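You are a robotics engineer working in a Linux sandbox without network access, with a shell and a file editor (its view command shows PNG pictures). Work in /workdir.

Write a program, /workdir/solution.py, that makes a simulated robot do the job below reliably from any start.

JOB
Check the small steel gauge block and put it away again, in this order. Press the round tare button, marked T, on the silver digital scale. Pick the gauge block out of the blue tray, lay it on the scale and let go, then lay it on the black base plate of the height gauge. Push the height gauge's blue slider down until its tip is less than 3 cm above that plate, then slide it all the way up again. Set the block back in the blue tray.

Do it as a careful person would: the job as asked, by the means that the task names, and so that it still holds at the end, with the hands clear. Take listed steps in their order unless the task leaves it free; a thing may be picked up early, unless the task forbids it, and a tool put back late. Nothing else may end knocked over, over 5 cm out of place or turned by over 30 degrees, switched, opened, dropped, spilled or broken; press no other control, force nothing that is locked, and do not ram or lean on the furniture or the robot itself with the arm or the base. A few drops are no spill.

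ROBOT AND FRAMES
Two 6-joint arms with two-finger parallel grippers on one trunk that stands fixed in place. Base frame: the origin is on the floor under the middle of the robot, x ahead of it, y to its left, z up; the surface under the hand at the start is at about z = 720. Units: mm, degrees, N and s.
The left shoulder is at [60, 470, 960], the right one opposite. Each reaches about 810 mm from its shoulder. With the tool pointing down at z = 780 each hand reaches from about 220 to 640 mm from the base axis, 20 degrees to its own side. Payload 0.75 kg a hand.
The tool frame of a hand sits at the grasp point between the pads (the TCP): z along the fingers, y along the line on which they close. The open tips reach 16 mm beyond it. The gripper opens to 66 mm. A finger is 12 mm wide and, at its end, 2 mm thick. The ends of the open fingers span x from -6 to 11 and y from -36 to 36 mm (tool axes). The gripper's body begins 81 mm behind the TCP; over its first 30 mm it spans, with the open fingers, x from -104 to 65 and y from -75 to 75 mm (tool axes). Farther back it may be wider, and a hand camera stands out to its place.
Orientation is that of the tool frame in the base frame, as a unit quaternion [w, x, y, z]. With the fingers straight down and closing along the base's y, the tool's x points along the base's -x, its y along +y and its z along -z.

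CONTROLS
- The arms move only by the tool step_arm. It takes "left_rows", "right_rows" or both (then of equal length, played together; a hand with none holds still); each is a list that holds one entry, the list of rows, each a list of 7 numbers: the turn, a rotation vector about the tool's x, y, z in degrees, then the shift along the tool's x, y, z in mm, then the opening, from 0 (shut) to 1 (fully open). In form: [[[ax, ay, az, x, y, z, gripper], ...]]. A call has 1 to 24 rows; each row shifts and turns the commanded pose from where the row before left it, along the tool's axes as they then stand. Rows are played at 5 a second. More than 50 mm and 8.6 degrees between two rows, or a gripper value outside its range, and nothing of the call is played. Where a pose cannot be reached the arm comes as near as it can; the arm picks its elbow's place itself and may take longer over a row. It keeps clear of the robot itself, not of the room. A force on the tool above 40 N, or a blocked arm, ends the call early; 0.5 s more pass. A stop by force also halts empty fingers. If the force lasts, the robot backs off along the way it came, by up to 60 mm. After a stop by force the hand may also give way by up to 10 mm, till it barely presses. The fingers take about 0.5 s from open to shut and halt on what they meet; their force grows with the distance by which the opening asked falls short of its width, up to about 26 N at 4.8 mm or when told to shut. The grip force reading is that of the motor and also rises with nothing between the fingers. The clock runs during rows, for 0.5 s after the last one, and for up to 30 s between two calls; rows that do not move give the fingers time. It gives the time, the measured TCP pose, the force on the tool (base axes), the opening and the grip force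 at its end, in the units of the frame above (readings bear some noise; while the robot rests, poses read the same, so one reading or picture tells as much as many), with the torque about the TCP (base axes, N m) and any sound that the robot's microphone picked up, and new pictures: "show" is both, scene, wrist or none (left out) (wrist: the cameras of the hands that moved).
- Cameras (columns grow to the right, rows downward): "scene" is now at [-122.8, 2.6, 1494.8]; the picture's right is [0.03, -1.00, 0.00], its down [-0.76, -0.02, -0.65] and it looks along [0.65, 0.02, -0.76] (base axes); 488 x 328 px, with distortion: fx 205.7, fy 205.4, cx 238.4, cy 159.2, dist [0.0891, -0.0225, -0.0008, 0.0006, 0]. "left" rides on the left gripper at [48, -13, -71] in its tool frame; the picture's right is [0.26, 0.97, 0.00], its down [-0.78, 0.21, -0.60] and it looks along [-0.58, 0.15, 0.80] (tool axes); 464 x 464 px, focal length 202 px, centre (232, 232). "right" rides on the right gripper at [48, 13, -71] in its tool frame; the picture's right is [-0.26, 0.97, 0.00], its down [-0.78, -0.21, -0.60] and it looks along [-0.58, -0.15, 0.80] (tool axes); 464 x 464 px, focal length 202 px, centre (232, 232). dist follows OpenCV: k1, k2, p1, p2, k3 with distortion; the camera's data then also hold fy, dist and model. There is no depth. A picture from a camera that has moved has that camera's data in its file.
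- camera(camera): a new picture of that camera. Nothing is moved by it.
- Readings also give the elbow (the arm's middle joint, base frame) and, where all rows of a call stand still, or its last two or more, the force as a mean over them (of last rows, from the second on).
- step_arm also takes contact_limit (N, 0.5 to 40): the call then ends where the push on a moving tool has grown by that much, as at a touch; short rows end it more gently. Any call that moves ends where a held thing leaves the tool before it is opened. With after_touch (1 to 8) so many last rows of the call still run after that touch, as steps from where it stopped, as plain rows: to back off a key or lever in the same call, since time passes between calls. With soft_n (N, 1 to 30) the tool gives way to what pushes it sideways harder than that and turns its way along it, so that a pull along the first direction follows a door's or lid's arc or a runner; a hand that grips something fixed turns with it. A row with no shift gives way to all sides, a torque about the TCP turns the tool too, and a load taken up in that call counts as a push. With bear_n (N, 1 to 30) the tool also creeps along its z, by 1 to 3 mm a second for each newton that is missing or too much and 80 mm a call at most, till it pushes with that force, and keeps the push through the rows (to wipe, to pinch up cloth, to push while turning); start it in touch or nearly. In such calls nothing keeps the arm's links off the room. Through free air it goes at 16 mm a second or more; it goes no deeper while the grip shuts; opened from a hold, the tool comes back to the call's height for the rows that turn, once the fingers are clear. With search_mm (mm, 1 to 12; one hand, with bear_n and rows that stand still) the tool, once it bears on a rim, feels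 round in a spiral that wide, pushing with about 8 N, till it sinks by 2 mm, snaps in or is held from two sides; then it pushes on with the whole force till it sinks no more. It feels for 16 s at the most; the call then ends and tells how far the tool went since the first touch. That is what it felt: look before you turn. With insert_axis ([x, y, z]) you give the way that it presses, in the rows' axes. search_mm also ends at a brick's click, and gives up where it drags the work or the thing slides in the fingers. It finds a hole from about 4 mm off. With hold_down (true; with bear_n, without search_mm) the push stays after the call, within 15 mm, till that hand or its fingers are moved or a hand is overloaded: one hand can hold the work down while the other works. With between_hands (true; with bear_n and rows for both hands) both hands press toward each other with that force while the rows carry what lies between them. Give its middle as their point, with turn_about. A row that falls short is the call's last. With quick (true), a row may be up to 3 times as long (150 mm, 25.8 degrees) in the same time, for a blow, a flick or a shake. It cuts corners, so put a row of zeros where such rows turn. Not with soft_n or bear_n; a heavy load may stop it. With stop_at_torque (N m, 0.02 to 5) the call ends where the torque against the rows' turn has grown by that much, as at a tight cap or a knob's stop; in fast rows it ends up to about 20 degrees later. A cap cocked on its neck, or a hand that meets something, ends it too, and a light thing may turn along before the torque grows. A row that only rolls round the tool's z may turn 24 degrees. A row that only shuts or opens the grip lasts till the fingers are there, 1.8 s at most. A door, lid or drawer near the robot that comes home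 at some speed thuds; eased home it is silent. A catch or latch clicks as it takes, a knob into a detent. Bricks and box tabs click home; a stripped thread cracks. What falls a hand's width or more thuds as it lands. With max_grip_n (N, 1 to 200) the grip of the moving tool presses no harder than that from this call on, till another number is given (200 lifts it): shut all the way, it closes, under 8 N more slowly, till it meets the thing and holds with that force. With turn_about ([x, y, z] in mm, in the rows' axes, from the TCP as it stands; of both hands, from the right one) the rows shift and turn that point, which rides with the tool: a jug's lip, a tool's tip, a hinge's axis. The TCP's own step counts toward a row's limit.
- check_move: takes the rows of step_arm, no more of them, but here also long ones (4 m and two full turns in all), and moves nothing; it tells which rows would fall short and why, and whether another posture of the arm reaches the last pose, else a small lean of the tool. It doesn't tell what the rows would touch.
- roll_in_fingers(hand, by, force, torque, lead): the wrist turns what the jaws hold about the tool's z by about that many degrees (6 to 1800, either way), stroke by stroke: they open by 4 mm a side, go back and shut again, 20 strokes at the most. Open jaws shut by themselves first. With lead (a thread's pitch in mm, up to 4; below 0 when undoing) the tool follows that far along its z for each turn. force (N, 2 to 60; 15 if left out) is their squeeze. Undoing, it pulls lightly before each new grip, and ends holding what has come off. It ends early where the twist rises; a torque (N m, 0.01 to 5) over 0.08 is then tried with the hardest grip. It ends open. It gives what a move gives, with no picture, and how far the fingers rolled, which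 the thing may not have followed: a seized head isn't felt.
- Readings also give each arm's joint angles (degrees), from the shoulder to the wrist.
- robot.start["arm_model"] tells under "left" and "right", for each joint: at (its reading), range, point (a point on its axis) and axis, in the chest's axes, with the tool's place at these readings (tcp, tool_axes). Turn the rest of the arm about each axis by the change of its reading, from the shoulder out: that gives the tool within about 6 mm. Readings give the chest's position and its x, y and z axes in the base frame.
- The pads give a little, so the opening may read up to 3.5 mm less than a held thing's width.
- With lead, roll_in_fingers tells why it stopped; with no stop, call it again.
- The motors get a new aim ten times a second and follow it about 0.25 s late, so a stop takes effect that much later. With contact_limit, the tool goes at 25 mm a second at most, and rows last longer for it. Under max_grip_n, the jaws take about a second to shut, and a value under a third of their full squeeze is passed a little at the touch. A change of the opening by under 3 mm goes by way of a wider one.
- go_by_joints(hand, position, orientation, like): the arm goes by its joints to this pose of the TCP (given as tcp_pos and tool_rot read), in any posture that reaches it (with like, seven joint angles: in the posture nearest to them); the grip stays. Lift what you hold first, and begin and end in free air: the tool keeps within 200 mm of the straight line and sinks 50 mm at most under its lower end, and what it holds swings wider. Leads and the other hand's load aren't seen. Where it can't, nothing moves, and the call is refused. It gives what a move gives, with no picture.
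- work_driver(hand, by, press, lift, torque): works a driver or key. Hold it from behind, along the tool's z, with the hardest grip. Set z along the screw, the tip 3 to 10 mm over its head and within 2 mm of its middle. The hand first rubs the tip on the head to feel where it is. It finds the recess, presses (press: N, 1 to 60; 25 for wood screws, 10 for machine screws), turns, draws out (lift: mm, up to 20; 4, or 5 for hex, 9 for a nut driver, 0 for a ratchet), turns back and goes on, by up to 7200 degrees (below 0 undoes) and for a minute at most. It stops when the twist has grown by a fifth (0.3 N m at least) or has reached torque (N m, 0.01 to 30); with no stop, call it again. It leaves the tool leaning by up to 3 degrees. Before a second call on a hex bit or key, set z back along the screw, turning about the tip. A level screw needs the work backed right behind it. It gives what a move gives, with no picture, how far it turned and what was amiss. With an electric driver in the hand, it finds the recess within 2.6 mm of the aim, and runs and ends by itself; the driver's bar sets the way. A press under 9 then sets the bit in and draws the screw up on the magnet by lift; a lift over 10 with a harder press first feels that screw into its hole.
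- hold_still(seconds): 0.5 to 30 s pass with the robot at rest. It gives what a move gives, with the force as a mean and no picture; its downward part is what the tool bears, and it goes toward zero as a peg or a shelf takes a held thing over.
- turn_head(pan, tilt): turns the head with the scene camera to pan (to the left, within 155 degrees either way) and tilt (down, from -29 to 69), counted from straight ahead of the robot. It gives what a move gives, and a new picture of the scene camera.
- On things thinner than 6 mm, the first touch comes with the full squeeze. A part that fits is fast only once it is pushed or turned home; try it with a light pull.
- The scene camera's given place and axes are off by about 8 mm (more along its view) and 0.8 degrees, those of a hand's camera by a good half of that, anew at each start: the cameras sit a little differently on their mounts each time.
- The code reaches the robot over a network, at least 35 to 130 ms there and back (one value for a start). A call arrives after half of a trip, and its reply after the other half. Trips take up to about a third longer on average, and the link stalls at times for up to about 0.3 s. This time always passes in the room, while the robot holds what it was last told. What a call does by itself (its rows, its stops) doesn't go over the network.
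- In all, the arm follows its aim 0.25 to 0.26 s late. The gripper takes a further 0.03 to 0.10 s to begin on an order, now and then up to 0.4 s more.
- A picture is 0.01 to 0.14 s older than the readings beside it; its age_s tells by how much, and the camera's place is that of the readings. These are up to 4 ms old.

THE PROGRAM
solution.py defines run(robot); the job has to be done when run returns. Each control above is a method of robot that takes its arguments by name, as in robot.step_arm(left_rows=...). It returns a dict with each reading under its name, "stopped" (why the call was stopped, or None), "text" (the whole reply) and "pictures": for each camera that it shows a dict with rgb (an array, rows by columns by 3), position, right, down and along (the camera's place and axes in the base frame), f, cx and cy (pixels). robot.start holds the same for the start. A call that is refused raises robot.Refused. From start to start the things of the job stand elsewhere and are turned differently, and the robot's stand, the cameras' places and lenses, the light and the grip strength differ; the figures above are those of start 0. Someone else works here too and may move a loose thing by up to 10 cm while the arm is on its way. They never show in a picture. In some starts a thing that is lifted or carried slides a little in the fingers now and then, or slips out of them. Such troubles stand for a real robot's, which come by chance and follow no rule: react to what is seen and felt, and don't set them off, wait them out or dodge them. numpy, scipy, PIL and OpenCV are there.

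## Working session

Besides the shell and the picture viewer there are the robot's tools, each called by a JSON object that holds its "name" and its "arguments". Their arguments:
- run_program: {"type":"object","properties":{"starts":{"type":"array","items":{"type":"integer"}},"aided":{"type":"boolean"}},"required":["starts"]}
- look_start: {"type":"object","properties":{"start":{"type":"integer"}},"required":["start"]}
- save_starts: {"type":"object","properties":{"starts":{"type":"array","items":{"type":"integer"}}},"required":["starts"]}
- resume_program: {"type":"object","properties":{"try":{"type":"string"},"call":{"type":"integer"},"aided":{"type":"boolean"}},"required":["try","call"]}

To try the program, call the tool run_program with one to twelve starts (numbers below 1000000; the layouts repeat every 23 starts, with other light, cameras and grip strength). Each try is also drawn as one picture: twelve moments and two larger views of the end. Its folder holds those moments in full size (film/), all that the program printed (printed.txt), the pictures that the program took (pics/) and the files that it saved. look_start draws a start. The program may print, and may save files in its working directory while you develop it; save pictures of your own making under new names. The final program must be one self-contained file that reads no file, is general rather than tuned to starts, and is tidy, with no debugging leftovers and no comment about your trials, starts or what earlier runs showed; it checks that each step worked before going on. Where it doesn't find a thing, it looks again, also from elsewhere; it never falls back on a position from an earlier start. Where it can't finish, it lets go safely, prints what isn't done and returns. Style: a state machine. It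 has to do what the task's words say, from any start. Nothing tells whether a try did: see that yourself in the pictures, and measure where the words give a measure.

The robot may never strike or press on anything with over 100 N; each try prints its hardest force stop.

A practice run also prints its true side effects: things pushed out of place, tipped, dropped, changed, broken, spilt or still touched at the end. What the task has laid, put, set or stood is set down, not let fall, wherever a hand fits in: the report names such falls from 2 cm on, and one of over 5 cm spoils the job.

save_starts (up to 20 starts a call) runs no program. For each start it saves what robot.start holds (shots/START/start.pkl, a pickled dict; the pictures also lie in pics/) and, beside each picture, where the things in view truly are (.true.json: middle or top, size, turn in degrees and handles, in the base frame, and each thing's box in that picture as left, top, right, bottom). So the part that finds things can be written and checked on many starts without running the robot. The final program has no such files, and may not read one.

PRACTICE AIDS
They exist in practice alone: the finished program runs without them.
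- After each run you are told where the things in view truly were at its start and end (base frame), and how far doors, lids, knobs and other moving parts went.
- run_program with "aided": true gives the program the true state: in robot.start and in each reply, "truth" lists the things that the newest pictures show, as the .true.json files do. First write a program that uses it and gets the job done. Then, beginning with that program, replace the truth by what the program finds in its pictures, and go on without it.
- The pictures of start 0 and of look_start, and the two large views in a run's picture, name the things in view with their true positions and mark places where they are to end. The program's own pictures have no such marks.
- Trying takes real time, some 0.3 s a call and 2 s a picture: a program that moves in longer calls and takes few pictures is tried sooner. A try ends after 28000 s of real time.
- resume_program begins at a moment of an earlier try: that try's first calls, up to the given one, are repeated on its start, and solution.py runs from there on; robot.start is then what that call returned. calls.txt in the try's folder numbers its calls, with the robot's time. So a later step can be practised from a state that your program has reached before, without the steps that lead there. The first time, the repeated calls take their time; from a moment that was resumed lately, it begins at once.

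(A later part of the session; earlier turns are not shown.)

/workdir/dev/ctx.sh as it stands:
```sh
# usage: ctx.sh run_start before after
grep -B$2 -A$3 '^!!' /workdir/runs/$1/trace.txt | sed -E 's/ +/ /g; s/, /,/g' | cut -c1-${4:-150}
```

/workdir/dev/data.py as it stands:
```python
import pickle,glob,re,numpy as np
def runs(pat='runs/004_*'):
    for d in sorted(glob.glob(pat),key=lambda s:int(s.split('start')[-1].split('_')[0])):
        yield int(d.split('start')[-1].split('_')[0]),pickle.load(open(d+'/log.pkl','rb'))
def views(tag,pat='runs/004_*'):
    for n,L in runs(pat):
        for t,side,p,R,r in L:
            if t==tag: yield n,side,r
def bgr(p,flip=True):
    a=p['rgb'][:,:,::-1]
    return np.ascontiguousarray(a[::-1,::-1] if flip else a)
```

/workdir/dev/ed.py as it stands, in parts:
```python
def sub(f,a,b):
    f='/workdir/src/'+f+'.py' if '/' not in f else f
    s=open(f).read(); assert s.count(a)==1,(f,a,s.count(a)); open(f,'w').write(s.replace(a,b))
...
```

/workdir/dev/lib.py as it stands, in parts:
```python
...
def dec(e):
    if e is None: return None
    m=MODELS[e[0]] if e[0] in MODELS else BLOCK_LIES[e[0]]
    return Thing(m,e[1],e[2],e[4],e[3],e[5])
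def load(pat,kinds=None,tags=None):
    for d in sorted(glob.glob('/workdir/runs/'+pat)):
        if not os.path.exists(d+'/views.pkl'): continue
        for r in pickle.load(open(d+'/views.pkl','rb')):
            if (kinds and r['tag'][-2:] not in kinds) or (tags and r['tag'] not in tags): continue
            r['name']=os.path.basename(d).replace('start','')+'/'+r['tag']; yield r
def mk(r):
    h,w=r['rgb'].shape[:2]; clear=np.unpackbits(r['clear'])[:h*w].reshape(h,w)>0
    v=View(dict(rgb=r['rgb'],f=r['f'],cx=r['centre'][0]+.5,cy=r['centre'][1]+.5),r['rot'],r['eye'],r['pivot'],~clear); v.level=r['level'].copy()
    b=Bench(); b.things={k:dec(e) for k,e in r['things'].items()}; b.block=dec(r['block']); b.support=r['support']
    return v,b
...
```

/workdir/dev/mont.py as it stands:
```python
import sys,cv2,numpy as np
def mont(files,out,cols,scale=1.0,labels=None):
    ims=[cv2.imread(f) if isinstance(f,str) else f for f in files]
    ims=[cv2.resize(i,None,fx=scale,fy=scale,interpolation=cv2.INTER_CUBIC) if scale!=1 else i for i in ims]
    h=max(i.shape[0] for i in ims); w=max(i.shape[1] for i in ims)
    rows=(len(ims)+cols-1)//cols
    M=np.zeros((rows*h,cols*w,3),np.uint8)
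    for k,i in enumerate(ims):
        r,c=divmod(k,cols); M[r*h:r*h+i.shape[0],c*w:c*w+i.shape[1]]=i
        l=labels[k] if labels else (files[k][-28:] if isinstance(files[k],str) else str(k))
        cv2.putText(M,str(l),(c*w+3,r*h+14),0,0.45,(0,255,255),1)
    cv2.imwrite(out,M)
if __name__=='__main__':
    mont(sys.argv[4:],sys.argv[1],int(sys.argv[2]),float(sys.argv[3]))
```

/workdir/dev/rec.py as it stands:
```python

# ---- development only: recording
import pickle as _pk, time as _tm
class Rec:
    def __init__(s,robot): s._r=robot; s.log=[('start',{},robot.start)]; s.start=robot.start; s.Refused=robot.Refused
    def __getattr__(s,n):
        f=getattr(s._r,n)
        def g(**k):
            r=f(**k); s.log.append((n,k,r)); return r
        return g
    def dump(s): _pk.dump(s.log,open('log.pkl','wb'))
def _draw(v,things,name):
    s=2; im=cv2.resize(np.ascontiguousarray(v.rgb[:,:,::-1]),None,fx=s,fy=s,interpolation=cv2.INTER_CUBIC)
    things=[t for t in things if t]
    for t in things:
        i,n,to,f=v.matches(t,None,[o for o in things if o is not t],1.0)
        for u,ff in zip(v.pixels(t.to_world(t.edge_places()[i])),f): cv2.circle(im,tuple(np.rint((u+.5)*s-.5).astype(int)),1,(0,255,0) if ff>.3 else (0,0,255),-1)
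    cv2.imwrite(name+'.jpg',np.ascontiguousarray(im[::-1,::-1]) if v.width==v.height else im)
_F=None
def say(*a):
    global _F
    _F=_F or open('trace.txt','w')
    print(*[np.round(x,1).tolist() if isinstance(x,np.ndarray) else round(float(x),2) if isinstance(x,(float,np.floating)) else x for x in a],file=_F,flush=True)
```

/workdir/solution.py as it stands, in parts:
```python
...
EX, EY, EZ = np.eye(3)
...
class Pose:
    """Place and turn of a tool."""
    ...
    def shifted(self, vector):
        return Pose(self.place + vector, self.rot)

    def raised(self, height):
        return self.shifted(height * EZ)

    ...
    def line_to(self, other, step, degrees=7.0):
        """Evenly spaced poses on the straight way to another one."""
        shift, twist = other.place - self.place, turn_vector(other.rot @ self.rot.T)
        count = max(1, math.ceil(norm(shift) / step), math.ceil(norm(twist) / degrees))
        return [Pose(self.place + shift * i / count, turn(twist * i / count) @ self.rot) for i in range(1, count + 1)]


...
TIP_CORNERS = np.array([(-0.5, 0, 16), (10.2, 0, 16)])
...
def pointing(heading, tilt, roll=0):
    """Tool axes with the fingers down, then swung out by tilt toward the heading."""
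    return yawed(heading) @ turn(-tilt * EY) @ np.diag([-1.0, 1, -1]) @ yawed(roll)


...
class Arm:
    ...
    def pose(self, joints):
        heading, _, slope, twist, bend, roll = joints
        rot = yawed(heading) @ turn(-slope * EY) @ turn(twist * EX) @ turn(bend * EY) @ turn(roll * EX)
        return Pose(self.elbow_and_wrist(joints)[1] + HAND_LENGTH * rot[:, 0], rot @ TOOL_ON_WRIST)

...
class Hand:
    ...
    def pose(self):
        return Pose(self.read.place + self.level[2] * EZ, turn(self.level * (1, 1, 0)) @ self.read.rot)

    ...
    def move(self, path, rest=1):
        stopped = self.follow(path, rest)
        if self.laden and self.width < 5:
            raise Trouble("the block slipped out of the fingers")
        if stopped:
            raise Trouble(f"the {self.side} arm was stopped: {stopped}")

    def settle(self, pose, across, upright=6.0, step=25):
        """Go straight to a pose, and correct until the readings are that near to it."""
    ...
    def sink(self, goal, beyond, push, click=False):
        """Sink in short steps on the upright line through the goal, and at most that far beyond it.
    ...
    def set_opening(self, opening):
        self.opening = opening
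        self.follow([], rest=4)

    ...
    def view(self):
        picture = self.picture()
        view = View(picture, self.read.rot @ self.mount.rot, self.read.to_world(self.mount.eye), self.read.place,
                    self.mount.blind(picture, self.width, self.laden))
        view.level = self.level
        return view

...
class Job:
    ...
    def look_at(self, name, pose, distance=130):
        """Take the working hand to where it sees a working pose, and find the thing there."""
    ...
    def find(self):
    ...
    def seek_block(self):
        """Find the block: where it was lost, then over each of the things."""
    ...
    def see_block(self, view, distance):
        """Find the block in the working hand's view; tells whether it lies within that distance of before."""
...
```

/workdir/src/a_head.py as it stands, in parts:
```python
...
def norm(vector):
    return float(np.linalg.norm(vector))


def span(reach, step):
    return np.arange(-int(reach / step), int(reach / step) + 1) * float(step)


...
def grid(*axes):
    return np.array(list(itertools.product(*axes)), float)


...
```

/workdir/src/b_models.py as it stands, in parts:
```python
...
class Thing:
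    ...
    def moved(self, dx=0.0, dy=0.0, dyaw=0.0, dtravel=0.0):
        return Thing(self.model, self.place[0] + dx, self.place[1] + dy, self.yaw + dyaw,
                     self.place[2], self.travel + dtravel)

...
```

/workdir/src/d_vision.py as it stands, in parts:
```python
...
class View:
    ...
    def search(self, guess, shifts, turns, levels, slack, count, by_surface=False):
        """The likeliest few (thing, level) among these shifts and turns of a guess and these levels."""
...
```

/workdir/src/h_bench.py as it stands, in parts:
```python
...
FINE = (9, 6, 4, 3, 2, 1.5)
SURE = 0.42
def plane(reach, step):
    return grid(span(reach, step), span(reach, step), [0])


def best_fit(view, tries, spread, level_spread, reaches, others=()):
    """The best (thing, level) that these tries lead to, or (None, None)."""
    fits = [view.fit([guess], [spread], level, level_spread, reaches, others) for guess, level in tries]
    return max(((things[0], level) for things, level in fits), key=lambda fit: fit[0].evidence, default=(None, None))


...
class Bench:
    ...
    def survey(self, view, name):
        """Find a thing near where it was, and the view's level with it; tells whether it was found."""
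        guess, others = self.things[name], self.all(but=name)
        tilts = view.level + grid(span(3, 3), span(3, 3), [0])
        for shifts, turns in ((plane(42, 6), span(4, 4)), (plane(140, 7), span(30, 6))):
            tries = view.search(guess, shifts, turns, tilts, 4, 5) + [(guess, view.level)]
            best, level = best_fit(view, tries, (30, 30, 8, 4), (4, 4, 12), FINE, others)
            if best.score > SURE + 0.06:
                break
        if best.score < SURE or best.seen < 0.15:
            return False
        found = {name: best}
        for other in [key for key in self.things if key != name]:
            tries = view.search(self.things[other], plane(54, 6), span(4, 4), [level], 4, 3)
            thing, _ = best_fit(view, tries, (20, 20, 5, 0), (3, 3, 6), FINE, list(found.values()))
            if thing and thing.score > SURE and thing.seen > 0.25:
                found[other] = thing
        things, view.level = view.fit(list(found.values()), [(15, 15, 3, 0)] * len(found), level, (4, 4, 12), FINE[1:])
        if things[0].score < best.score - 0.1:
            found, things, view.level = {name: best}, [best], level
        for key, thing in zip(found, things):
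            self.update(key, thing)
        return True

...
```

View /workdir/v/m.jpg

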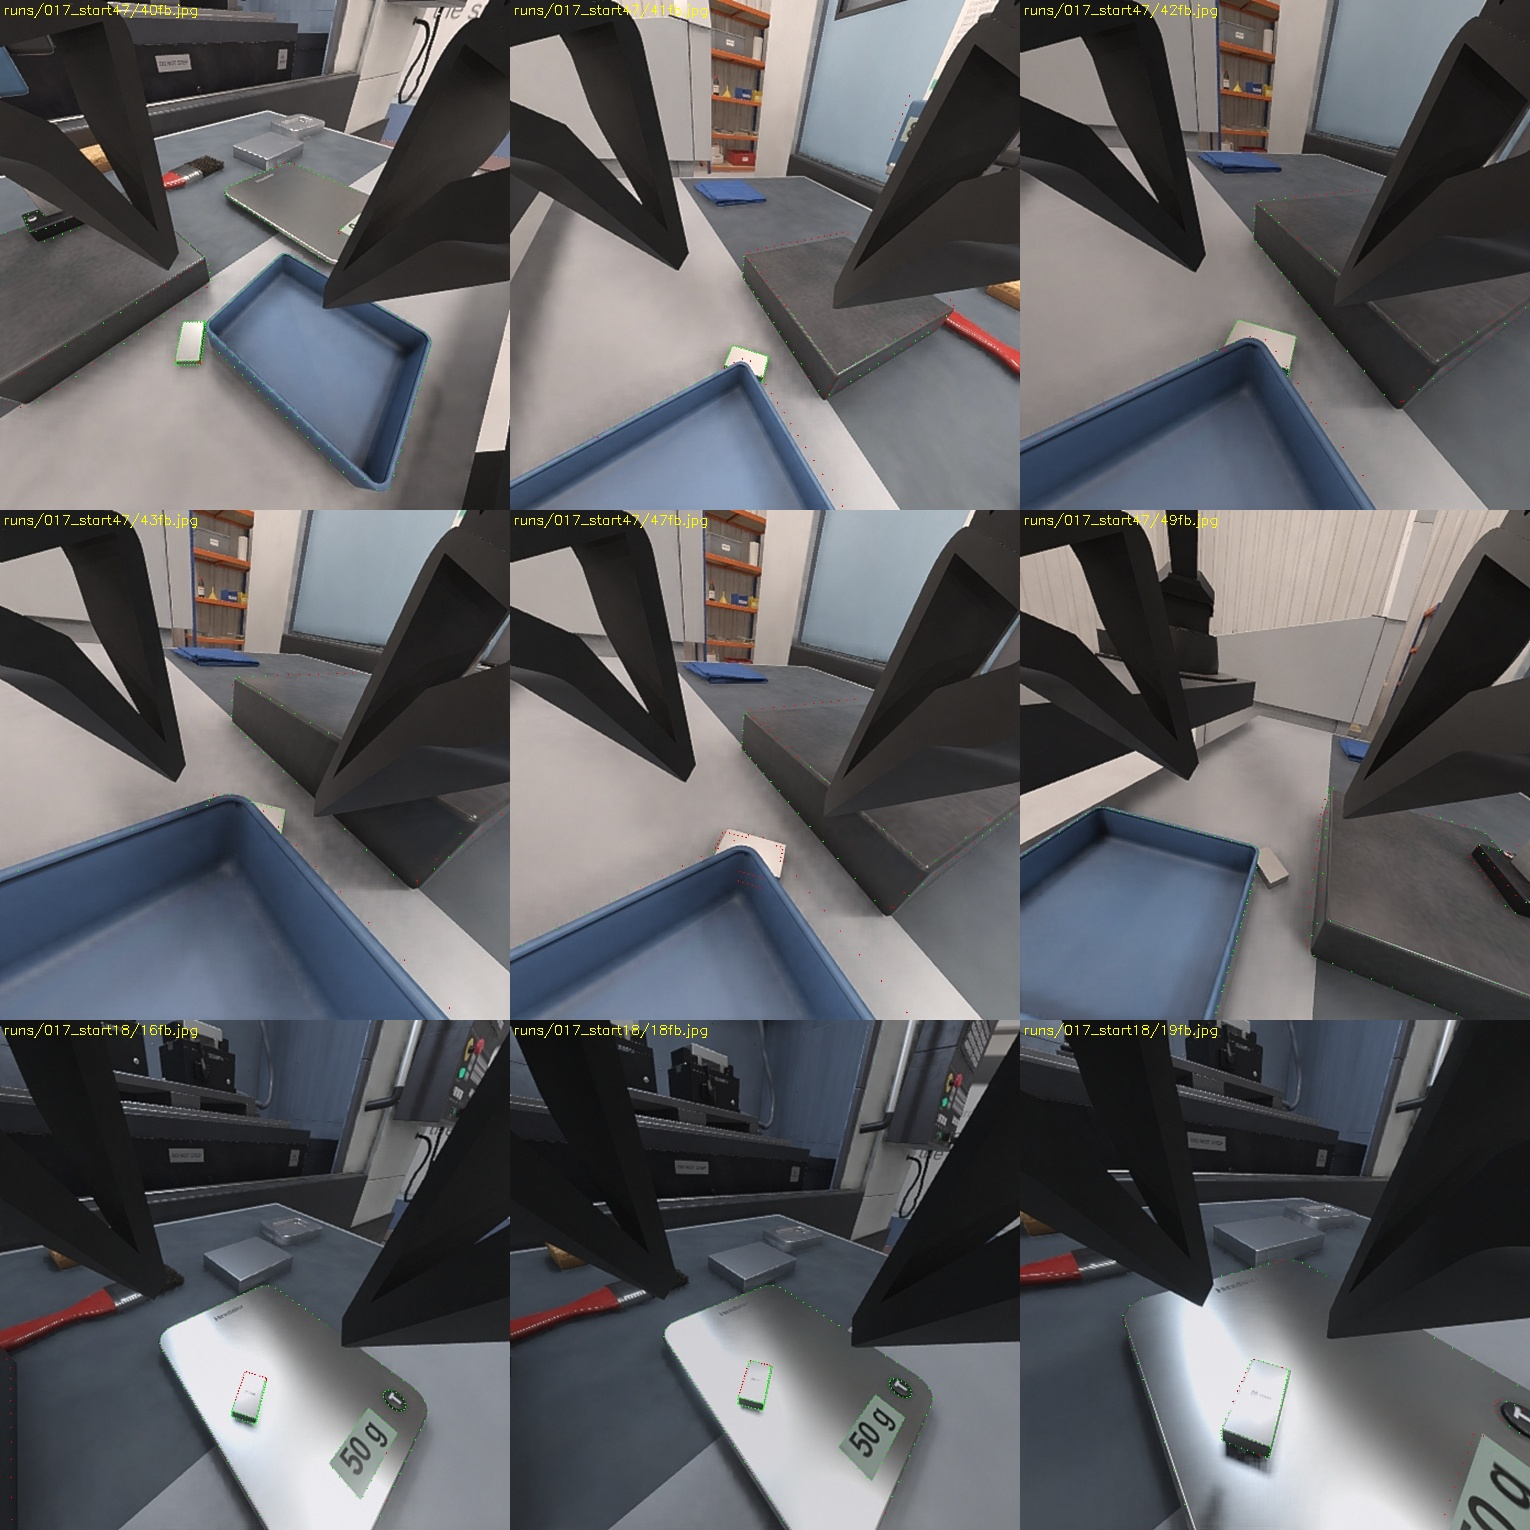

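```bash
cd /workdir; python dev/mont.py /workdir/v/m.jpg 3 0.55 runs/017_start44/3[124]sv.jpg runs/017_start21/31sv.jpg runs/017_start3/{14,19}fb.jpg runs/017_start3/2[15]fb.jpg runs/017_start41/18fb.jpg| tail -1; sh dev/ctx.sh 017_start3 9 1 150 | tail -24; sh dev/ctx.sh 017_start41 12 1 150; awk '/== tare/,/== pick/' runs/017_start42/trace.txt | tail -7 | cut -c1-150
```

```text
--
 18fb OK 0 0.7 0.29 [406.3,115.5,720.0] 9.27 0.0 lv [2.8,-1.4,0.1] None 0.6s
 #51 l 162.5 2 [410.5,111.8,777.8] miss [4.3,-4.1,19.7] F [-3.1,3.6,4.7] w 59.0 0.0 j 52.7
 #52 l 163.5 1 [406.1,117.4,756.3] miss [-0.1,1.5,-1.8] F [-11.7,14.9,5.4] w 59.0 0.0 j 55.2
 #53 l 164.5 0 [406.3,117.2,756.2] miss F [-10.0,11.5,4.7] w 59.0 0.0 j 55.2
 19fb OK 0 0.49 0.32 [406.8,115.0,720.0] 9.04 0.0 lv [2.8,-1.4,0.9] None 6.8s
 #54 l 172.4 1 [408.0,114.8,750.7] miss [1.2,-0.5,-0.3] F [0.6,-0.5,3.2] w 59.0 0.0 j 56.5
 #55 l 173.5 1 [408.3,115.2,749.3] miss [1.5,-0.1,2.9] F [7.0,-6.8,8.1] w 58.9 0.1 j 56.5
 #56 l 174.5 1 [408.4,115.1,749.1] miss [1.6,-0.2,3.4] F [8.3,-8.2,12.6] w 58.9 0.6 j 56.4
 sink 6.37 miss [1.6,-0.2,7.1]
!! something holds the fingers up
== recover 2 call 56
--
 #66 l 189.5 2 [409.1,114.2,775.6] miss [3.4,-2.2,17.5] F [-12.1,12.7,5.2] w 59.2 0.1 j 52.4
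 #67 l 190.5 1 [407.6,115.4,758.4] miss [1.9,-1.0,0.3] F [-13.9,16.3,3.5] w 59.2 0.0 j 55.0
 #68 l 191.3 0 [407.7,115.3,758.4] miss F [-13.8,15.0,3.1] w 59.2 0.0 j 55.0
 22fb OK 0 0.61 0.25 [406.4,115.9,720.0] 9.79 0.0 lv [2.8,-1.4,1.6] None 5.4s
 #69 l 197.8 1 [405.9,115.5,752.8] miss [-0.4,-0.7,-0.4] F [-14.0,16.0,4.0] w 59.2 0.0 j 56.0
 #70 l 198.9 1 [406.3,116.2,749.5] miss [-0.0,-0.0,2.1] F [-3.1,1.8,5.1] w 59.2 0.1 j 56.4
 #71 l 199.9 1 [407.5,117.1,748.0] miss [1.2,0.9,2.2] F [-2.4,3.6,8.1] w 59.2 0.1 j 56.6
 #72 l 200.9 1 [407.5,117.1,747.8] miss [1.2,0.9,2.8] F [-3.9,4.8,11.2] w 59.1 0.0 j 56.6
 sink 7.06 miss [1.2,0.9,5.7]
!! something holds the fingers up
== recover 2 call 72
 15sv OK scale 0.71 0.95 [469.8,-87.6,720.0] 0.76 0.0 lv [1.6,-0.2,-2.2] 1.3s
 16fb OK 0 0.54 0.58 [445.8,-68.5,738.0] -52.31 0.0 lv [1.6,-0.2,-1.0] scale 7.2s
== pick 3 call 65
 plan_carry left 30 0 44.0 6.3s
 #66 l 154.6 1 [405.7,-15.8,873.2] miss [0.8,-0.2,0.2] F [13.6,-18.5,-5.0] w 66.2 0.1 j 35.0
 #67 l 155.4 0 [405.6,-15.8,873.4] miss F [12.8,-17.3,-3.3] w 66.2 0.0 j 35.0
 17sv OK scale 0.68 0.94 [470.6,-86.8,720.0] 0.9 0.0 lv [1.6,-0.3,-2.8] 1.8s
 18fb OK 0 0.62 0.75 [446.6,-67.7,738.0] -52.37 0.0 lv [1.6,-0.3,-1.5] scale 0.8s
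 #68 l 159.6 4 [445.3,-70.0,831.4] miss [-0.1,-3.8,22.9] F [-15.8,21.5,2.1] w 44.0 0.0 j 51.3
 #69 l 160.6 1 [445.7,-66.5,809.3] miss [0.3,-0.3,0.8] F [-16.5,22.1,2.3] w 44.0 0.0 j 53.9
 #70 l 161.4 0 [445.8,-66.6,809.4] miss F [-16.3,20.7,3.4] w 44.0 0.0 j 53.9
 19fb OK 0 0.63 0.74 [479.4,-29.4,738.0] 126.75 0.0 lv [1.6,-0.3,-1.5] scale 8.7s
!! the block has moved
== recover 3 call 70
   #14 l 48.4 1 [387.6, 29.5, 760.4] miss [0.7, 0.1, -0.6] F [-1.7, 3.6, 4.2] w 0.1 26.0 j 49.4
   #15 l 49.4 1 [388.4, 28.2, 757.5] miss [1.5, -1.2, -0.4] F [6.1, -6.1, 4.2] w 0.1 25.5 j 49.4 heard: click
  sink 0 miss [1.5, -1.2, -0.5]
   #16 l 50.4 1 [388.6, 27.9, 757.4] miss [0.2, -0.3, 3.4] F [0.9, -1.6, 6.2] w 0.1 25.5 j 49.4
   #17 l 51.7 3 [383.0, 35.8, 790.0] miss [-5.6, 7.9, -27.4] F [-0.8, -0.5, -9.0] w 0.1 25.6 j 45.8
   #18 l 52.9 2 [389.1, 28.3, 818.8] miss [0.5, 0.4, 1.4] F [-1.5, 1.5, -7.7] w 0.1 25.9 j 43.4
== pick 2 call 18
```

View /workdir/v/m.jpg

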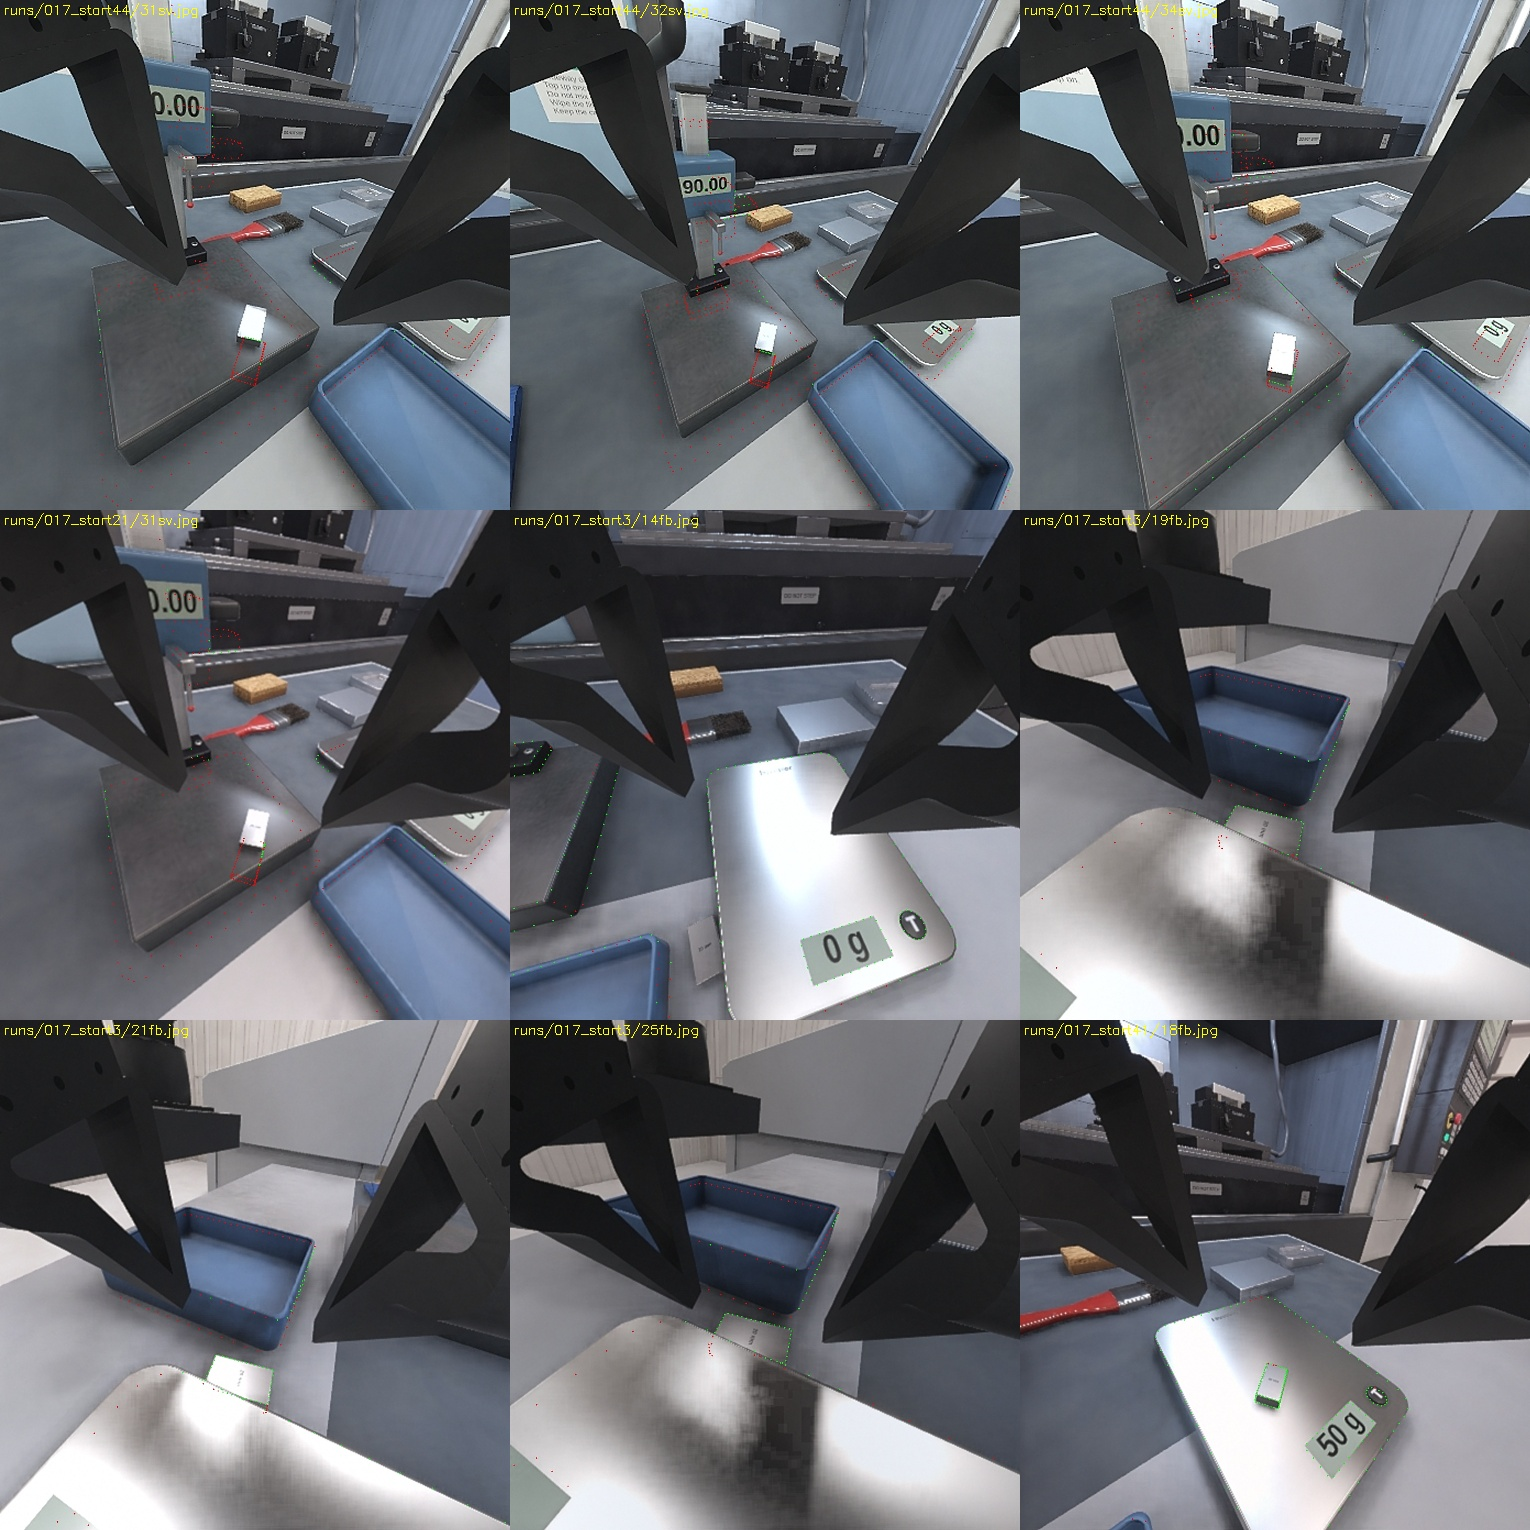

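```bash
cd /workdir; grep -h -E "sl OK|sv (OK|FAIL)" runs/017_start44/trace.txt | tail -9 | cut -c1-120; cat > dev/x_drag.py <<'E'
def _exp(self):
    self.find(); self.step=2
    self.seek_block()
    bench=self.bench
    for way,push in (((0,25,0),3),((-25,0,0),6),((25,-25,0),10)):
        hand=self.hand
        def top(): 
            rot=pointing(-30,14); return Pose(bench.block.place+9*EZ-rot@TIP_CORNERS[1]*1+0*EZ,rot)
        self.see_block(self.look_at('tray',top()),20)
        hand.settle(top().raised(40),2.5); self.see_block(hand.view(),16)
        print('before',bench.block.place.round(1),round(bench.block.yaw),bench.things['tray'].place.round(1))
        hand.set_opening(0)
        hand.settle(top().raised(10),1.5)
        trail=hand.sink(top(),8,push)
        print('trail',trail,hand.upward_force)
        start=hand.pose
        hand.move(start.line_to(start.shifted(np.array(way,float)),4))
        print('moved',(hand.pose.place-start.place).round(1),hand.upward_force)
        hand.settle(hand.pose.raised(50),8,12)
        self.see_block(self.look_at('tray',top()),20)
        print('after',bench.block.place.round(1),round(bench.block.yaw),bench.things['tray'].place.round(1))
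Job.run=_exp
E
cat src/*.py dev/rec.py dev/dbg.py dev/x_drag.py > solution.py
```

```text
  28sl OK gauge 0.6 0.5 [527.0, 310.2, 720.0] 1.63 1.12 lv [4.9, -1.6, 15.4]  0.8s
  29sl OK gauge 0.54 0.36 [525.4, 310.3, 720.0] 2.04 76.84 lv [5.1, -1.5, 13.2]  1.6s
  30sl OK gauge 0.6 0.43 [529.1, 318.0, 720.0] 1.62 -0.34 lv [4.0, -1.6, 17.2]  1.6s
  31sv FAIL lv [4.0, -1.6, 17.2]  3.1s
  32sv FAIL lv [4.0, -1.6, 17.2]  2.4s
  34sv FAIL lv [4.0, -1.6, 17.2]  4.9s
  35sv OK gauge 0.51 0.41 [537.9, 309.5, 720.0] 4.77 9.8 lv [4.6, 1.1, 1.9]  1.1s
  39sv OK tray 0.63 0.31 [333.8, 201.9, 720.0] 4.12 0.0 lv [4.6, -2.4, 1.7]  1.7s
  41sv OK tray 0.63 0.66 [333.6, 202.6, 720.0] 4.46 0.0 lv [4.4, -2.4, 1.0]  1.4s
```

{"name": "run_program", "arguments": {"starts": [0,3]}}

```text
start 0: the program ran to its end; ended at 141 s after 61 calls; force stops 0; side effects: none; picture: runs/018_start0/film.png
truly, at the start (base frame, mm): digital scale tare button middle [432.0, -85.0, 739.0], slid to -0.0 (shut 0.0, open 2.0); gauge block middle [398.0, 150.0, 728.0], turned -90.0 degrees; digital scale pan top [536.0, -30.0, 738.0], turned -90.0 degrees; height gauge plate top [566.0, 250.0, 760.0], turned -90.0 degrees; gauge slider middle [653.0, 247.0, 908.0], slid to 1.5 (shut 0.0, open 90.0); parts tray top [398.0, 150.0, 724.0], turned 0.0 degrees; parts tray middle [398.0, 150.0, 737.0], turned 0.0 degrees; height gauge middle [593.0, 250.0, 858.0], turned -90.0 degrees; digital scale middle [518.0, -30.0, 729.0], turned -90.0 degrees
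truly, at the end (base frame, mm): digital scale tare button middle [432.0, -85.0, 739.0], slid to -0.0 (shut 0.0, open 2.0); gauge block middle [394.0, 145.0, 728.0], turned -91.0 degrees; digital scale pan top [536.0, -30.0, 738.0], turned -90.0 degrees; gauge slider middle [653.0, 247.0, 908.0], slid to 1.5 (shut 0.0, open 90.0); parts tray top [398.0, 149.0, 724.0], turned 0.0 degrees; parts tray middle [398.0, 149.0, 737.0], turned 0.0 degrees; height gauge middle [593.0, 250.0, 858.0], turned -90.0 degrees; digital scale middle [518.0, -30.0, 729.0], turned -90.0 degrees; chip brush middle [723.0, 90.0, 728.0], turned -84.0 degrees; wiping cloth middle [555.0, 530.0, 730.0], turned -87.0 degrees
truly, parts that move: digital scale tare button slides from 0 (shut) to 2 (open) mm: -0 at the start, -0 to -0 on the way, -0 at the end; gauge slider slides from 0 (shut) to 90 (open) mm: 1.5 at the start, 1.5 to 1.5 on the way, 1.5 at the end
before [396.4 150.7 724. ] 1 [392.3 148.2 720. ]
trail 2.1000000000000227 9.9
moved [ 0.  15.8 -0.1] 5.2
after [392.  170.3 724. ] 2 [394.7 150.8 720. ]
before [391.5 170.1 724. ] 1 [387.7 142.2 720. ]
trail 4.199999999999932 14.5
moved [-17.2  -3.9   0. ] 6.9
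after [362.1 161.3 724. ] 1 [386.3 145.1 720. ]
before [372.2 169.  724. ] 0 [398.6 154.  720. ]
trail 4.599999999999909 17.5
moved [ 25.1 -25.3   0.1] 14.0
after [397.9 142.6 724. ] -1 [400.  147.3 720. ]

start 3: the program ran to its end; ended at 150 s after 65 calls; force stops 0; side effects: none; picture: runs/018_start3/film.png
truly, at the start (base frame, mm): digital scale tare button middle [384.0, -40.0, 739.0], slid to -0.0 (shut 0.0, open 2.0); gauge block middle [350.0, 195.0, 728.0], turned -90.0 degrees; digital scale pan top [488.0, 15.0, 738.0], turned -90.0 degrees; height gauge plate top [518.0, 295.0, 760.0], turned -90.0 degrees; gauge slider middle [605.0, 292.0, 908.0], slid to 1.5 (shut 0.0, open 90.0); parts tray top [350.0, 195.0, 724.0], turned 0.0 degrees; digital scale middle [470.0, 15.0, 729.0], turned -90.0 degrees; parts tray middle [350.0, 195.0, 737.0], turned 0.0 degrees
truly, at the end (base frame, mm): gauge block middle [350.0, 193.0, 728.0], turned -90.0 degrees; digital scale pan top [488.0, 15.0, 738.0], turned -90.0 degrees; height gauge plate top [518.0, 295.0, 760.0], turned -90.0 degrees; gauge slider middle [605.0, 292.0, 908.0], slid to 1.5 (shut 0.0, open 90.0); parts tray top [350.0, 194.0, 724.0], turned 0.0 degrees; parts tray middle [350.0, 194.0, 737.0], turned 0.0 degrees; height gauge middle [545.0, 295.0, 858.0], turned -90.0 degrees; digital scale middle [470.0, 15.0, 729.0], turned -90.0 degrees; chip brush middle [675.0, 135.0, 728.0], turned -84.0 degrees
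truly, parts that move: digital scale tare button slides from 0 (shut) to 2 (open) mm: -0 at the start, -0 to -0 on the way, -0 at the end; gauge slider slides from 0 (shut) to 90 (open) mm: 1.5 at the start, 1.5 to 1.5 on the way, 1.5 at the end
before [351.6 199.9 724. ] 0 [350.4 198.4 720. ]
trail 0.8999999999999773 9.8
moved [ 2.7 17.4 -0.3] 3.9
after [352.5 218.4 724. ] 1 [349.2 198.3 720. ]
before [354.1 220.3 724. ] 1 [349.9 198.4 720. ]
trail 4.600000000000023 14.5
moved [-17.8  -3.9  -0.1] 8.4
after [328.2 217.5 724. ] 0 [349.6 198.7 720. ]
before [328.8 219.6 724. ] 1 [350.3 198.3 720. ]
trail 8.600000000000023 17.0
moved [ 23.6 -22.9  -0.2] 19.6
after [352.2 196.2 724. ] -1 [352.  198.1 720. ]
```

```bash
cd /workdir; cp -r src /tmp/src_017; cat dev/ed.py; cat dev/plan1.py | head -40; cat > /tmp/e2.py <<'E'
import sys; sys.path.insert(0,'dev'); from ed import *
sub('h_bench','''        tilts = view.level + grid(span(3, 3), span(3, 3), [0])
        for shifts, turns in ((plane(42, 6), span(4, 4)), (plane(140, 7), span(30, 6))):
            tries = view.search(guess, shifts, turns, tilts, 4, 5) + [(guess, view.level)]
            best, level = best_fit(view, tries, (30, 30, 8, 4), (4, 4, 12), FINE, others)
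            if best.score > SURE + 0.06:
                break
''','''        like_before, any_level = view.level + plane(3, 3), grid(span(6, 3), span(6, 3), (0, 8))
        tries = [(guess, view.level)]
        for reach, angle, levels in ((42, 6, like_before), (42, 6, any_level), (140, 30, like_before)):
            tries += view.search(guess, plane(reach, 6), span(angle, 5), levels, 4, 5)
            best, level = best_fit(view, tries, (30, 30, 8, 4), (4, 4, 12), FINE, others)
            if best.score > SURE + 0.06:
                break
            tries = [(best, level)]
''')
E
python /tmp/e2.py; cat > dev/t10.py <<'E'
from lib import *
rng=np.random.default_rng(0)
for r in load(sys.argv[1],['sv']):
    if r['result'] is not None and (len(sys.argv)<3 or rng.random()>float(sys.argv[2])): continue
    v,b=mk(r); name=r['args'][0]
    if r['result'] is not None:
        v.level=np.array([*rng.uniform(-5,5,2),rng.uniform(-8,18)]); b.things={k:t.moved(*rng.uniform(-15,15,2),rng.uniform(-4,4)) for k,t in b.things.items()}
    l0=v.level.copy(); t0=time.time(); ok=b.survey(v,name); t=b.things[name]; o=dec(r['result'])
    print(r['name'],name,ok,f'{t.score:.2f} {t.seen:.2f}',t.place.round(0),v.level.round(1),l0.round(1),'' if o is None else f'd {norm(o.place-t.place):.1f} {norm(r["level_after"]-v.level):.1f}',f'{time.time()-t0:.1f}s',flush=True)
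E
cd dev; export OMP_NUM_THREADS=1; timeout 500 python t10.py '017_start4*' 0.25 > /tmp/a.txt & timeout 500 python t10.py '01[567]_start[123]*' 0.12 > /tmp/b.txt; wait; cat /tmp/a.txt /tmp/b.txt | awk '{print}' | cut -c1-130
```

```text
def sub(f,a,b):
    f='/workdir/src/'+f+'.py' if '/' not in f else f
    s=open(f).read(); assert s.count(a)==1,(f,a,s.count(a)); open(f,'w').write(s.replace(a,b))
def between(f,a,b,new):
    f='/workdir/src/'+f+'.py' if '/' not in f else f
    s=open(f).read(); assert s.count(a)==1,(f,a,s.count(a)); i=s.index(a); j=s.index(b,i+1) if b else len(s); open(f,'w').write(s[:i]+new+s[j:])
from lib import *
class FR:
    def __init__(s,r): s.start=r
import json
for n in range(23):
    r=pickle.load(open(f'shots/{n}/start.pkl','rb'))
    T={}
    for f in glob.glob(f'shots/{n}/**/*.true.json',recursive=True):
        j=json.load(open(f)); 
        for t in (j if isinstance(j,list) else j.get('things',[])): T[t['name']]=t
    if 'gauge block' not in T: print(n,'no block',list(T)); continue
    B=Bench(); B.things=truths({'truth':[T['gauge block']]}); H=[Hand(FR(r),s) for s in('left','right')]; t0=time.time()
    H=rank_hands(H,B); o=f"{n:2d} {B.things['tray'].place[:2].round()} {H[0].side[0]}"
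    p=plan_press(H,B); o+=f' press {p[0].side[0]} {p[1]:.0f} {p[2]}'
    t=B.things['tray']; blk=Thing(BLOCK,*t.place[:2],t.yaw,724)
    for name in('scale','gauge','tray'):
        h,tilt,q,op=plan_carry(H,B,blk,name); c,spot,hd=plan_lay(h,B,name,tilt,q,op)
        o+=f' | {h.side[0]} t{tilt} q{q} o{op:.0f} c{c:.1f} {spot[:2].round()} h{wrap(hd):.0f}'
        w=B.things[name].to_world(spot); blk=Thing(BLOCK,*w[:2],hd-90*q,w[2])
    try:
        h,st=plan_fork(H,B); o+=f' | fork {h.side[0]} {[int(x) for x in st]}'
    except Trouble as e: o+=' NOFORK'
    print(o,f'{time.time()-t0:.0f}s')
017_40/09sv tray True 0.61 0.66 [306.  79. 720.] [-1.1 -0.9  2.3] [-4.8  3.1 15.7] d 0.0 0.2 3.1s
017_40/13sv scale True 0.69 0.78 [ 424. -104.  720.] [-1.3 -1.8  3.5] [ 3.6  0.4 -0.2] d 0.6 0.5 1.1s
017_40/25sv gauge True 0.52 0.54 [497. 182. 720.] [0.1 0.7 3.5] [2.2 0.3 0.1] d 0.1 0.3 1.1s
017_40/35sv tray True 0.61 0.52 [308.  80. 720.] [-0.9 -0.6  1.6] [ 1.2 -4.2 13.6] d 0.0 0.1 1.5s
017_40/37sv tray True 0.63 0.66 [307.  80. 720.] [-1.  -0.5  1.3] [-1.  -3.  -5.6] d 0.0 0.1 1.6s
017_42/13sv scale True 0.77 0.61 [466.  90. 720.] [-2.2  2.5  4. ] [ 2.3  4.3 17.2] d 2.2 0.8 1.2s
017_42/15sv scale True 0.79 0.71 [466.  90. 720.] [-2.   2.9  4.1] [ 3.   4.2 -1.1] d 1.4 0.5 1.3s
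017_42/25sv gauge True 0.56 0.58 [551. 365. 720.] [-0.8  2.6 -6.4] [ 3.4 -4.3  1. ] d 0.7 0.9 1.2s
017_43/35sv tray True 0.54 0.34 [292. 196. 720.] [-1.3  0.6  0.8] [-0.9  4.1 -6.9] d 0.1 0.0 1.3s
017_44/04sv scale True 0.68 0.88 [460.  26. 720.] [1.3 2.1 3.8] [ 3.6 -4.4  1.9] d 0.1 0.4 1.6s
017_44/15sv scale True 0.75 0.69 [458.  17. 720.] [ 3.9 -1.1 -2.5] [3.8 3.1 9.4] d 1.9 0.8 1.3s
017_44/31sv gauge True 0.60 0.34 [540. 313. 720.] [ 4.1  0.7 -0.9] [ 4.  -1.6 17.2]  2.5s
017_44/32sv gauge True 0.63 0.47 [540. 311. 720.] [4.7 0.8 0.4] [ 4.  -1.6 17.2]  2.5s
017_44/34sv gauge True 0.63 0.37 [539. 310. 720.] [ 4.3  0.7 -0.7] [ 4.  -1.6 17.2]  2.7s
017_44/35sv gauge True 0.64 0.42 [540. 309. 720.] [ 4.6  0.3 -1.7] [ 0.3  0.2 -5.7] d 1.8 3.7 1.6s
017_44/39sv tray True 0.64 0.32 [337. 193. 720.] [ 0.9 -2.6  1.6] [ 0.8  1.  17. ] d 9.4 3.7 1.4s
017_45/15sv scale True 0.78 0.94 [419. -26. 720.] [ 1.2 -2.4  0.1] [-4.3 -4.3 14.6] d 0.7 0.4 1.2s
017_45/17sv scale True 0.75 0.96 [422. -25. 720.] [ 0.5 -1.9  0.4] [ 0.8 -3.  13. ] d 0.3 0.5 1.3s
017_45/23sv gauge True 0.62 0.60 [496. 256. 720.] [ 0.7 -2.   5.2] [ 3.3 -1.2  0.5] d 0.0 0.0 1.8s
017_45/35sv tray True 0.64 0.52 [304. 155. 720.] [-2.3 -3.1  2.2] [-1.4 -0.8  6.1] d 5.2 2.2 1.3s
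017_47/04sv scale True 0.65 0.88 [419. -89. 720.] [4.  1.2 4. ] [-1.1 -4.3  4.4] d 0.1 0.1 1.2s
017_47/07sv tray True 0.69 0.56 [297.  84. 720.] [1.9 0.5 1.4] [ 2.1  0.7 13.5] d 0.1 0.3 1.6s
017_47/09sv tray True 0.61 0.63 [294.  79. 720.] [ 1.  -0.1  2. ] [ 2.3 -2.2 -3. ] d 0.0 0.1 1.6s
017_47/21sv gauge True 0.58 0.29 [494. 179. 720.] [0.4 0.8 3.7] [ 0.1 -4.8 -3.8] d 3.0 1.3 1.4s
017_47/25sv gauge True 0.58 0.56 [496. 183. 720.] [-0.2 -1.2  5.5] [-2.5  0.7  2.2] d 0.1 0.2 1.2s
017_47/35sv gauge True 0.63 0.62 [491. 178. 720.] [0.7 1.7 4.1] [3.2 0.8 4.4] d 0.0 0.1 1.3s
017_47/39sv tray True 0.67 0.62 [280.  78. 720.] [1.3 1.3 2.1] [ 2.5  1.4 10.9] d 0.1 0.1 1.2s
017_47/66sv scale True 0.68 0.94 [427. -79. 720.] [ 3.5  3.5 -2.3] [ 2.5 -4.1  3.1] d 0.2 0.1 1.5s
017_47/68sv scale True 0.66 0.95 [419. -97. 720.] [1.1 2.1 1.2] [ 0.9  4.6 10.6] d 0.4 0.6 1.1s
017_47/70sv scale True 0.68 0.90 [415. -95. 720.] [4.4 0.9 5.8] [ 2.8 -3.3  7. ] d 0.1 0.1 1.3s
015_1/09sv tray True 0.51 0.63 [293.  77. 720.] [0.1 0.9 3.3] [-4.8  3.1 15.7] d 3.0 1.5 3.1s
015_1/23sv gauge True 0.55 0.55 [497. 183. 720.] [-0.1 -1.   7.3] [-3.8  1.7  8.8] d 0.8 1.1 1.2s
015_11/04sv scale True 0.72 0.89 [513.  30. 720.] [3.6 1.3 1.6] [ 3.3  2.9 -1.8] d 0.2 0.1 1.4s
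015_11/09sv tray True 0.60 0.66 [402. 214. 720.] [-0.6 -1.8  2.7] [ 0.8 -2.   9.5] d 1.9 0.2 1.5s
015_12/09sv tray True 0.68 0.49 [399. 300. 720.] [0.9 0.  0.4] [ 2.3  4.3 17.2] d 0.2 0.2 1.7s
015_12/33sv tray True 0.63 0.33 [399. 300. 720.] [ 1.3 -0.4  1.2] [ 2.3  1.1 -7.3] d 4.6 1.4 1.2s
016_13/27sv gauge True 0.59 0.34 [546. 425. 720.] [-1.5 -2.9  7.6] [ 3.2 -0.8 13.6] d 0.2 0.4 1.6s
016_13/29sv gauge True 0.61 0.59 [546. 425. 720.] [-1.5 -2.7  7.5] [-1.2 -0.7  4.7] d 0.1 0.1 1.6s
016_16/18sv scale True 0.67 0.96 [ 352. -169.  720.] [-2.7 -1.8  7.3] [ 4.8  0.7 -7.8] d 0.1 0.0 2.2s
016_16/24sv gauge True 0.55 0.59 [605. -26. 720.] [-0.8 -1.8 15.8] [-0.   2.4 -3.4] d 0.1 0.9 2.8s
016_16/36sv tray True 0.62 0.48 [389.  45. 720.] [-2.9 -1.9  3.4] [-4.3  3.7  8.5] d 0.7 0.3 1.1s
016_17/31sv gauge True 0.54 0.65 [498. 177. 720.] [-1.2 -1.9  8.6] [-0.1  2.1  1.9]  2.4s
016_18/04sv scale True 0.65 0.82 [470. -80. 720.] [1.2 2.9 0.9] [ 3.3 -1.2  0.5] d 0.0 0.2 1.2s
016_18/23sv gauge True 0.55 0.31 [546. 195. 720.] [ 2.  -0.5  3.5] [-0.9 -5.  11.4] d 1.3 1.8 1.4s
016_19/15sv scale True 0.77 0.73 [467.  88. 720.] [-2.8  2.4  3.3] [-1.1 -4.3  4.4] d 0.6 0.2 1.3s
016_19/17sv scale True 0.78 0.69 [468.  89. 720.] [-1.5  1.3  2.7] [ 2.1  0.7 13.5] d 1.1 0.6 1.7s
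016_21/09sv tray True 0.62 0.66 [325. 193. 720.] [1.5 1.4 4.1] [ 2.  -1.7 -3.4] d 0.1 0.0 1.4s
016_21/23sv gauge True 0.57 0.20 [540. 312. 720.] [ 4.4  0.5 -0.5] [2.1 2.2 8.8] d 0.0 0.1 1.4s
016_22/21sv gauge True 0.58 0.34 [496. 256. 720.] [ 0.9 -2.   4.5] [-4.8  0.8 -3. ] d 0.1 0.0 1.1s
016_22/35sv tray True 0.57 0.48 [302. 159. 720.] [-0.7 -2.4  2.2] [-3.1  4.5 -3.8] d 0.0 0.0 1.4s
016_3/13sv scale True 0.73 0.71 [468.  19. 720.] [ 2.1 -1.4  1.3] [-0.7 -1.  -2.7] d 0.9 0.4 1.2s
017_21/07sv tray True 0.61 0.51 [340. 199. 720.] [ 4.3 -2.3  1.1] [ 1.2 -0.9  8. ] d 6.5 3.3 1.8s
017_21/31sv gauge True 0.55 0.35 [539. 309. 720.] [4.  0.6 0.3] [ 4.3 -1.6 16.5]  2.1s
017_3/38sv gauge True 0.57 0.54 [544. 311. 720.] [ 0.1 -3.4  9.2] [-3.   1.4 12.5] d 0.7 0.9 1.3s
017_3/44sv gauge True 0.61 0.59 [545. 302. 720.] [ 1.1 -0.6  7.2] [2.7 3.2 2.4] d 0.0 0.1 1.4s
```

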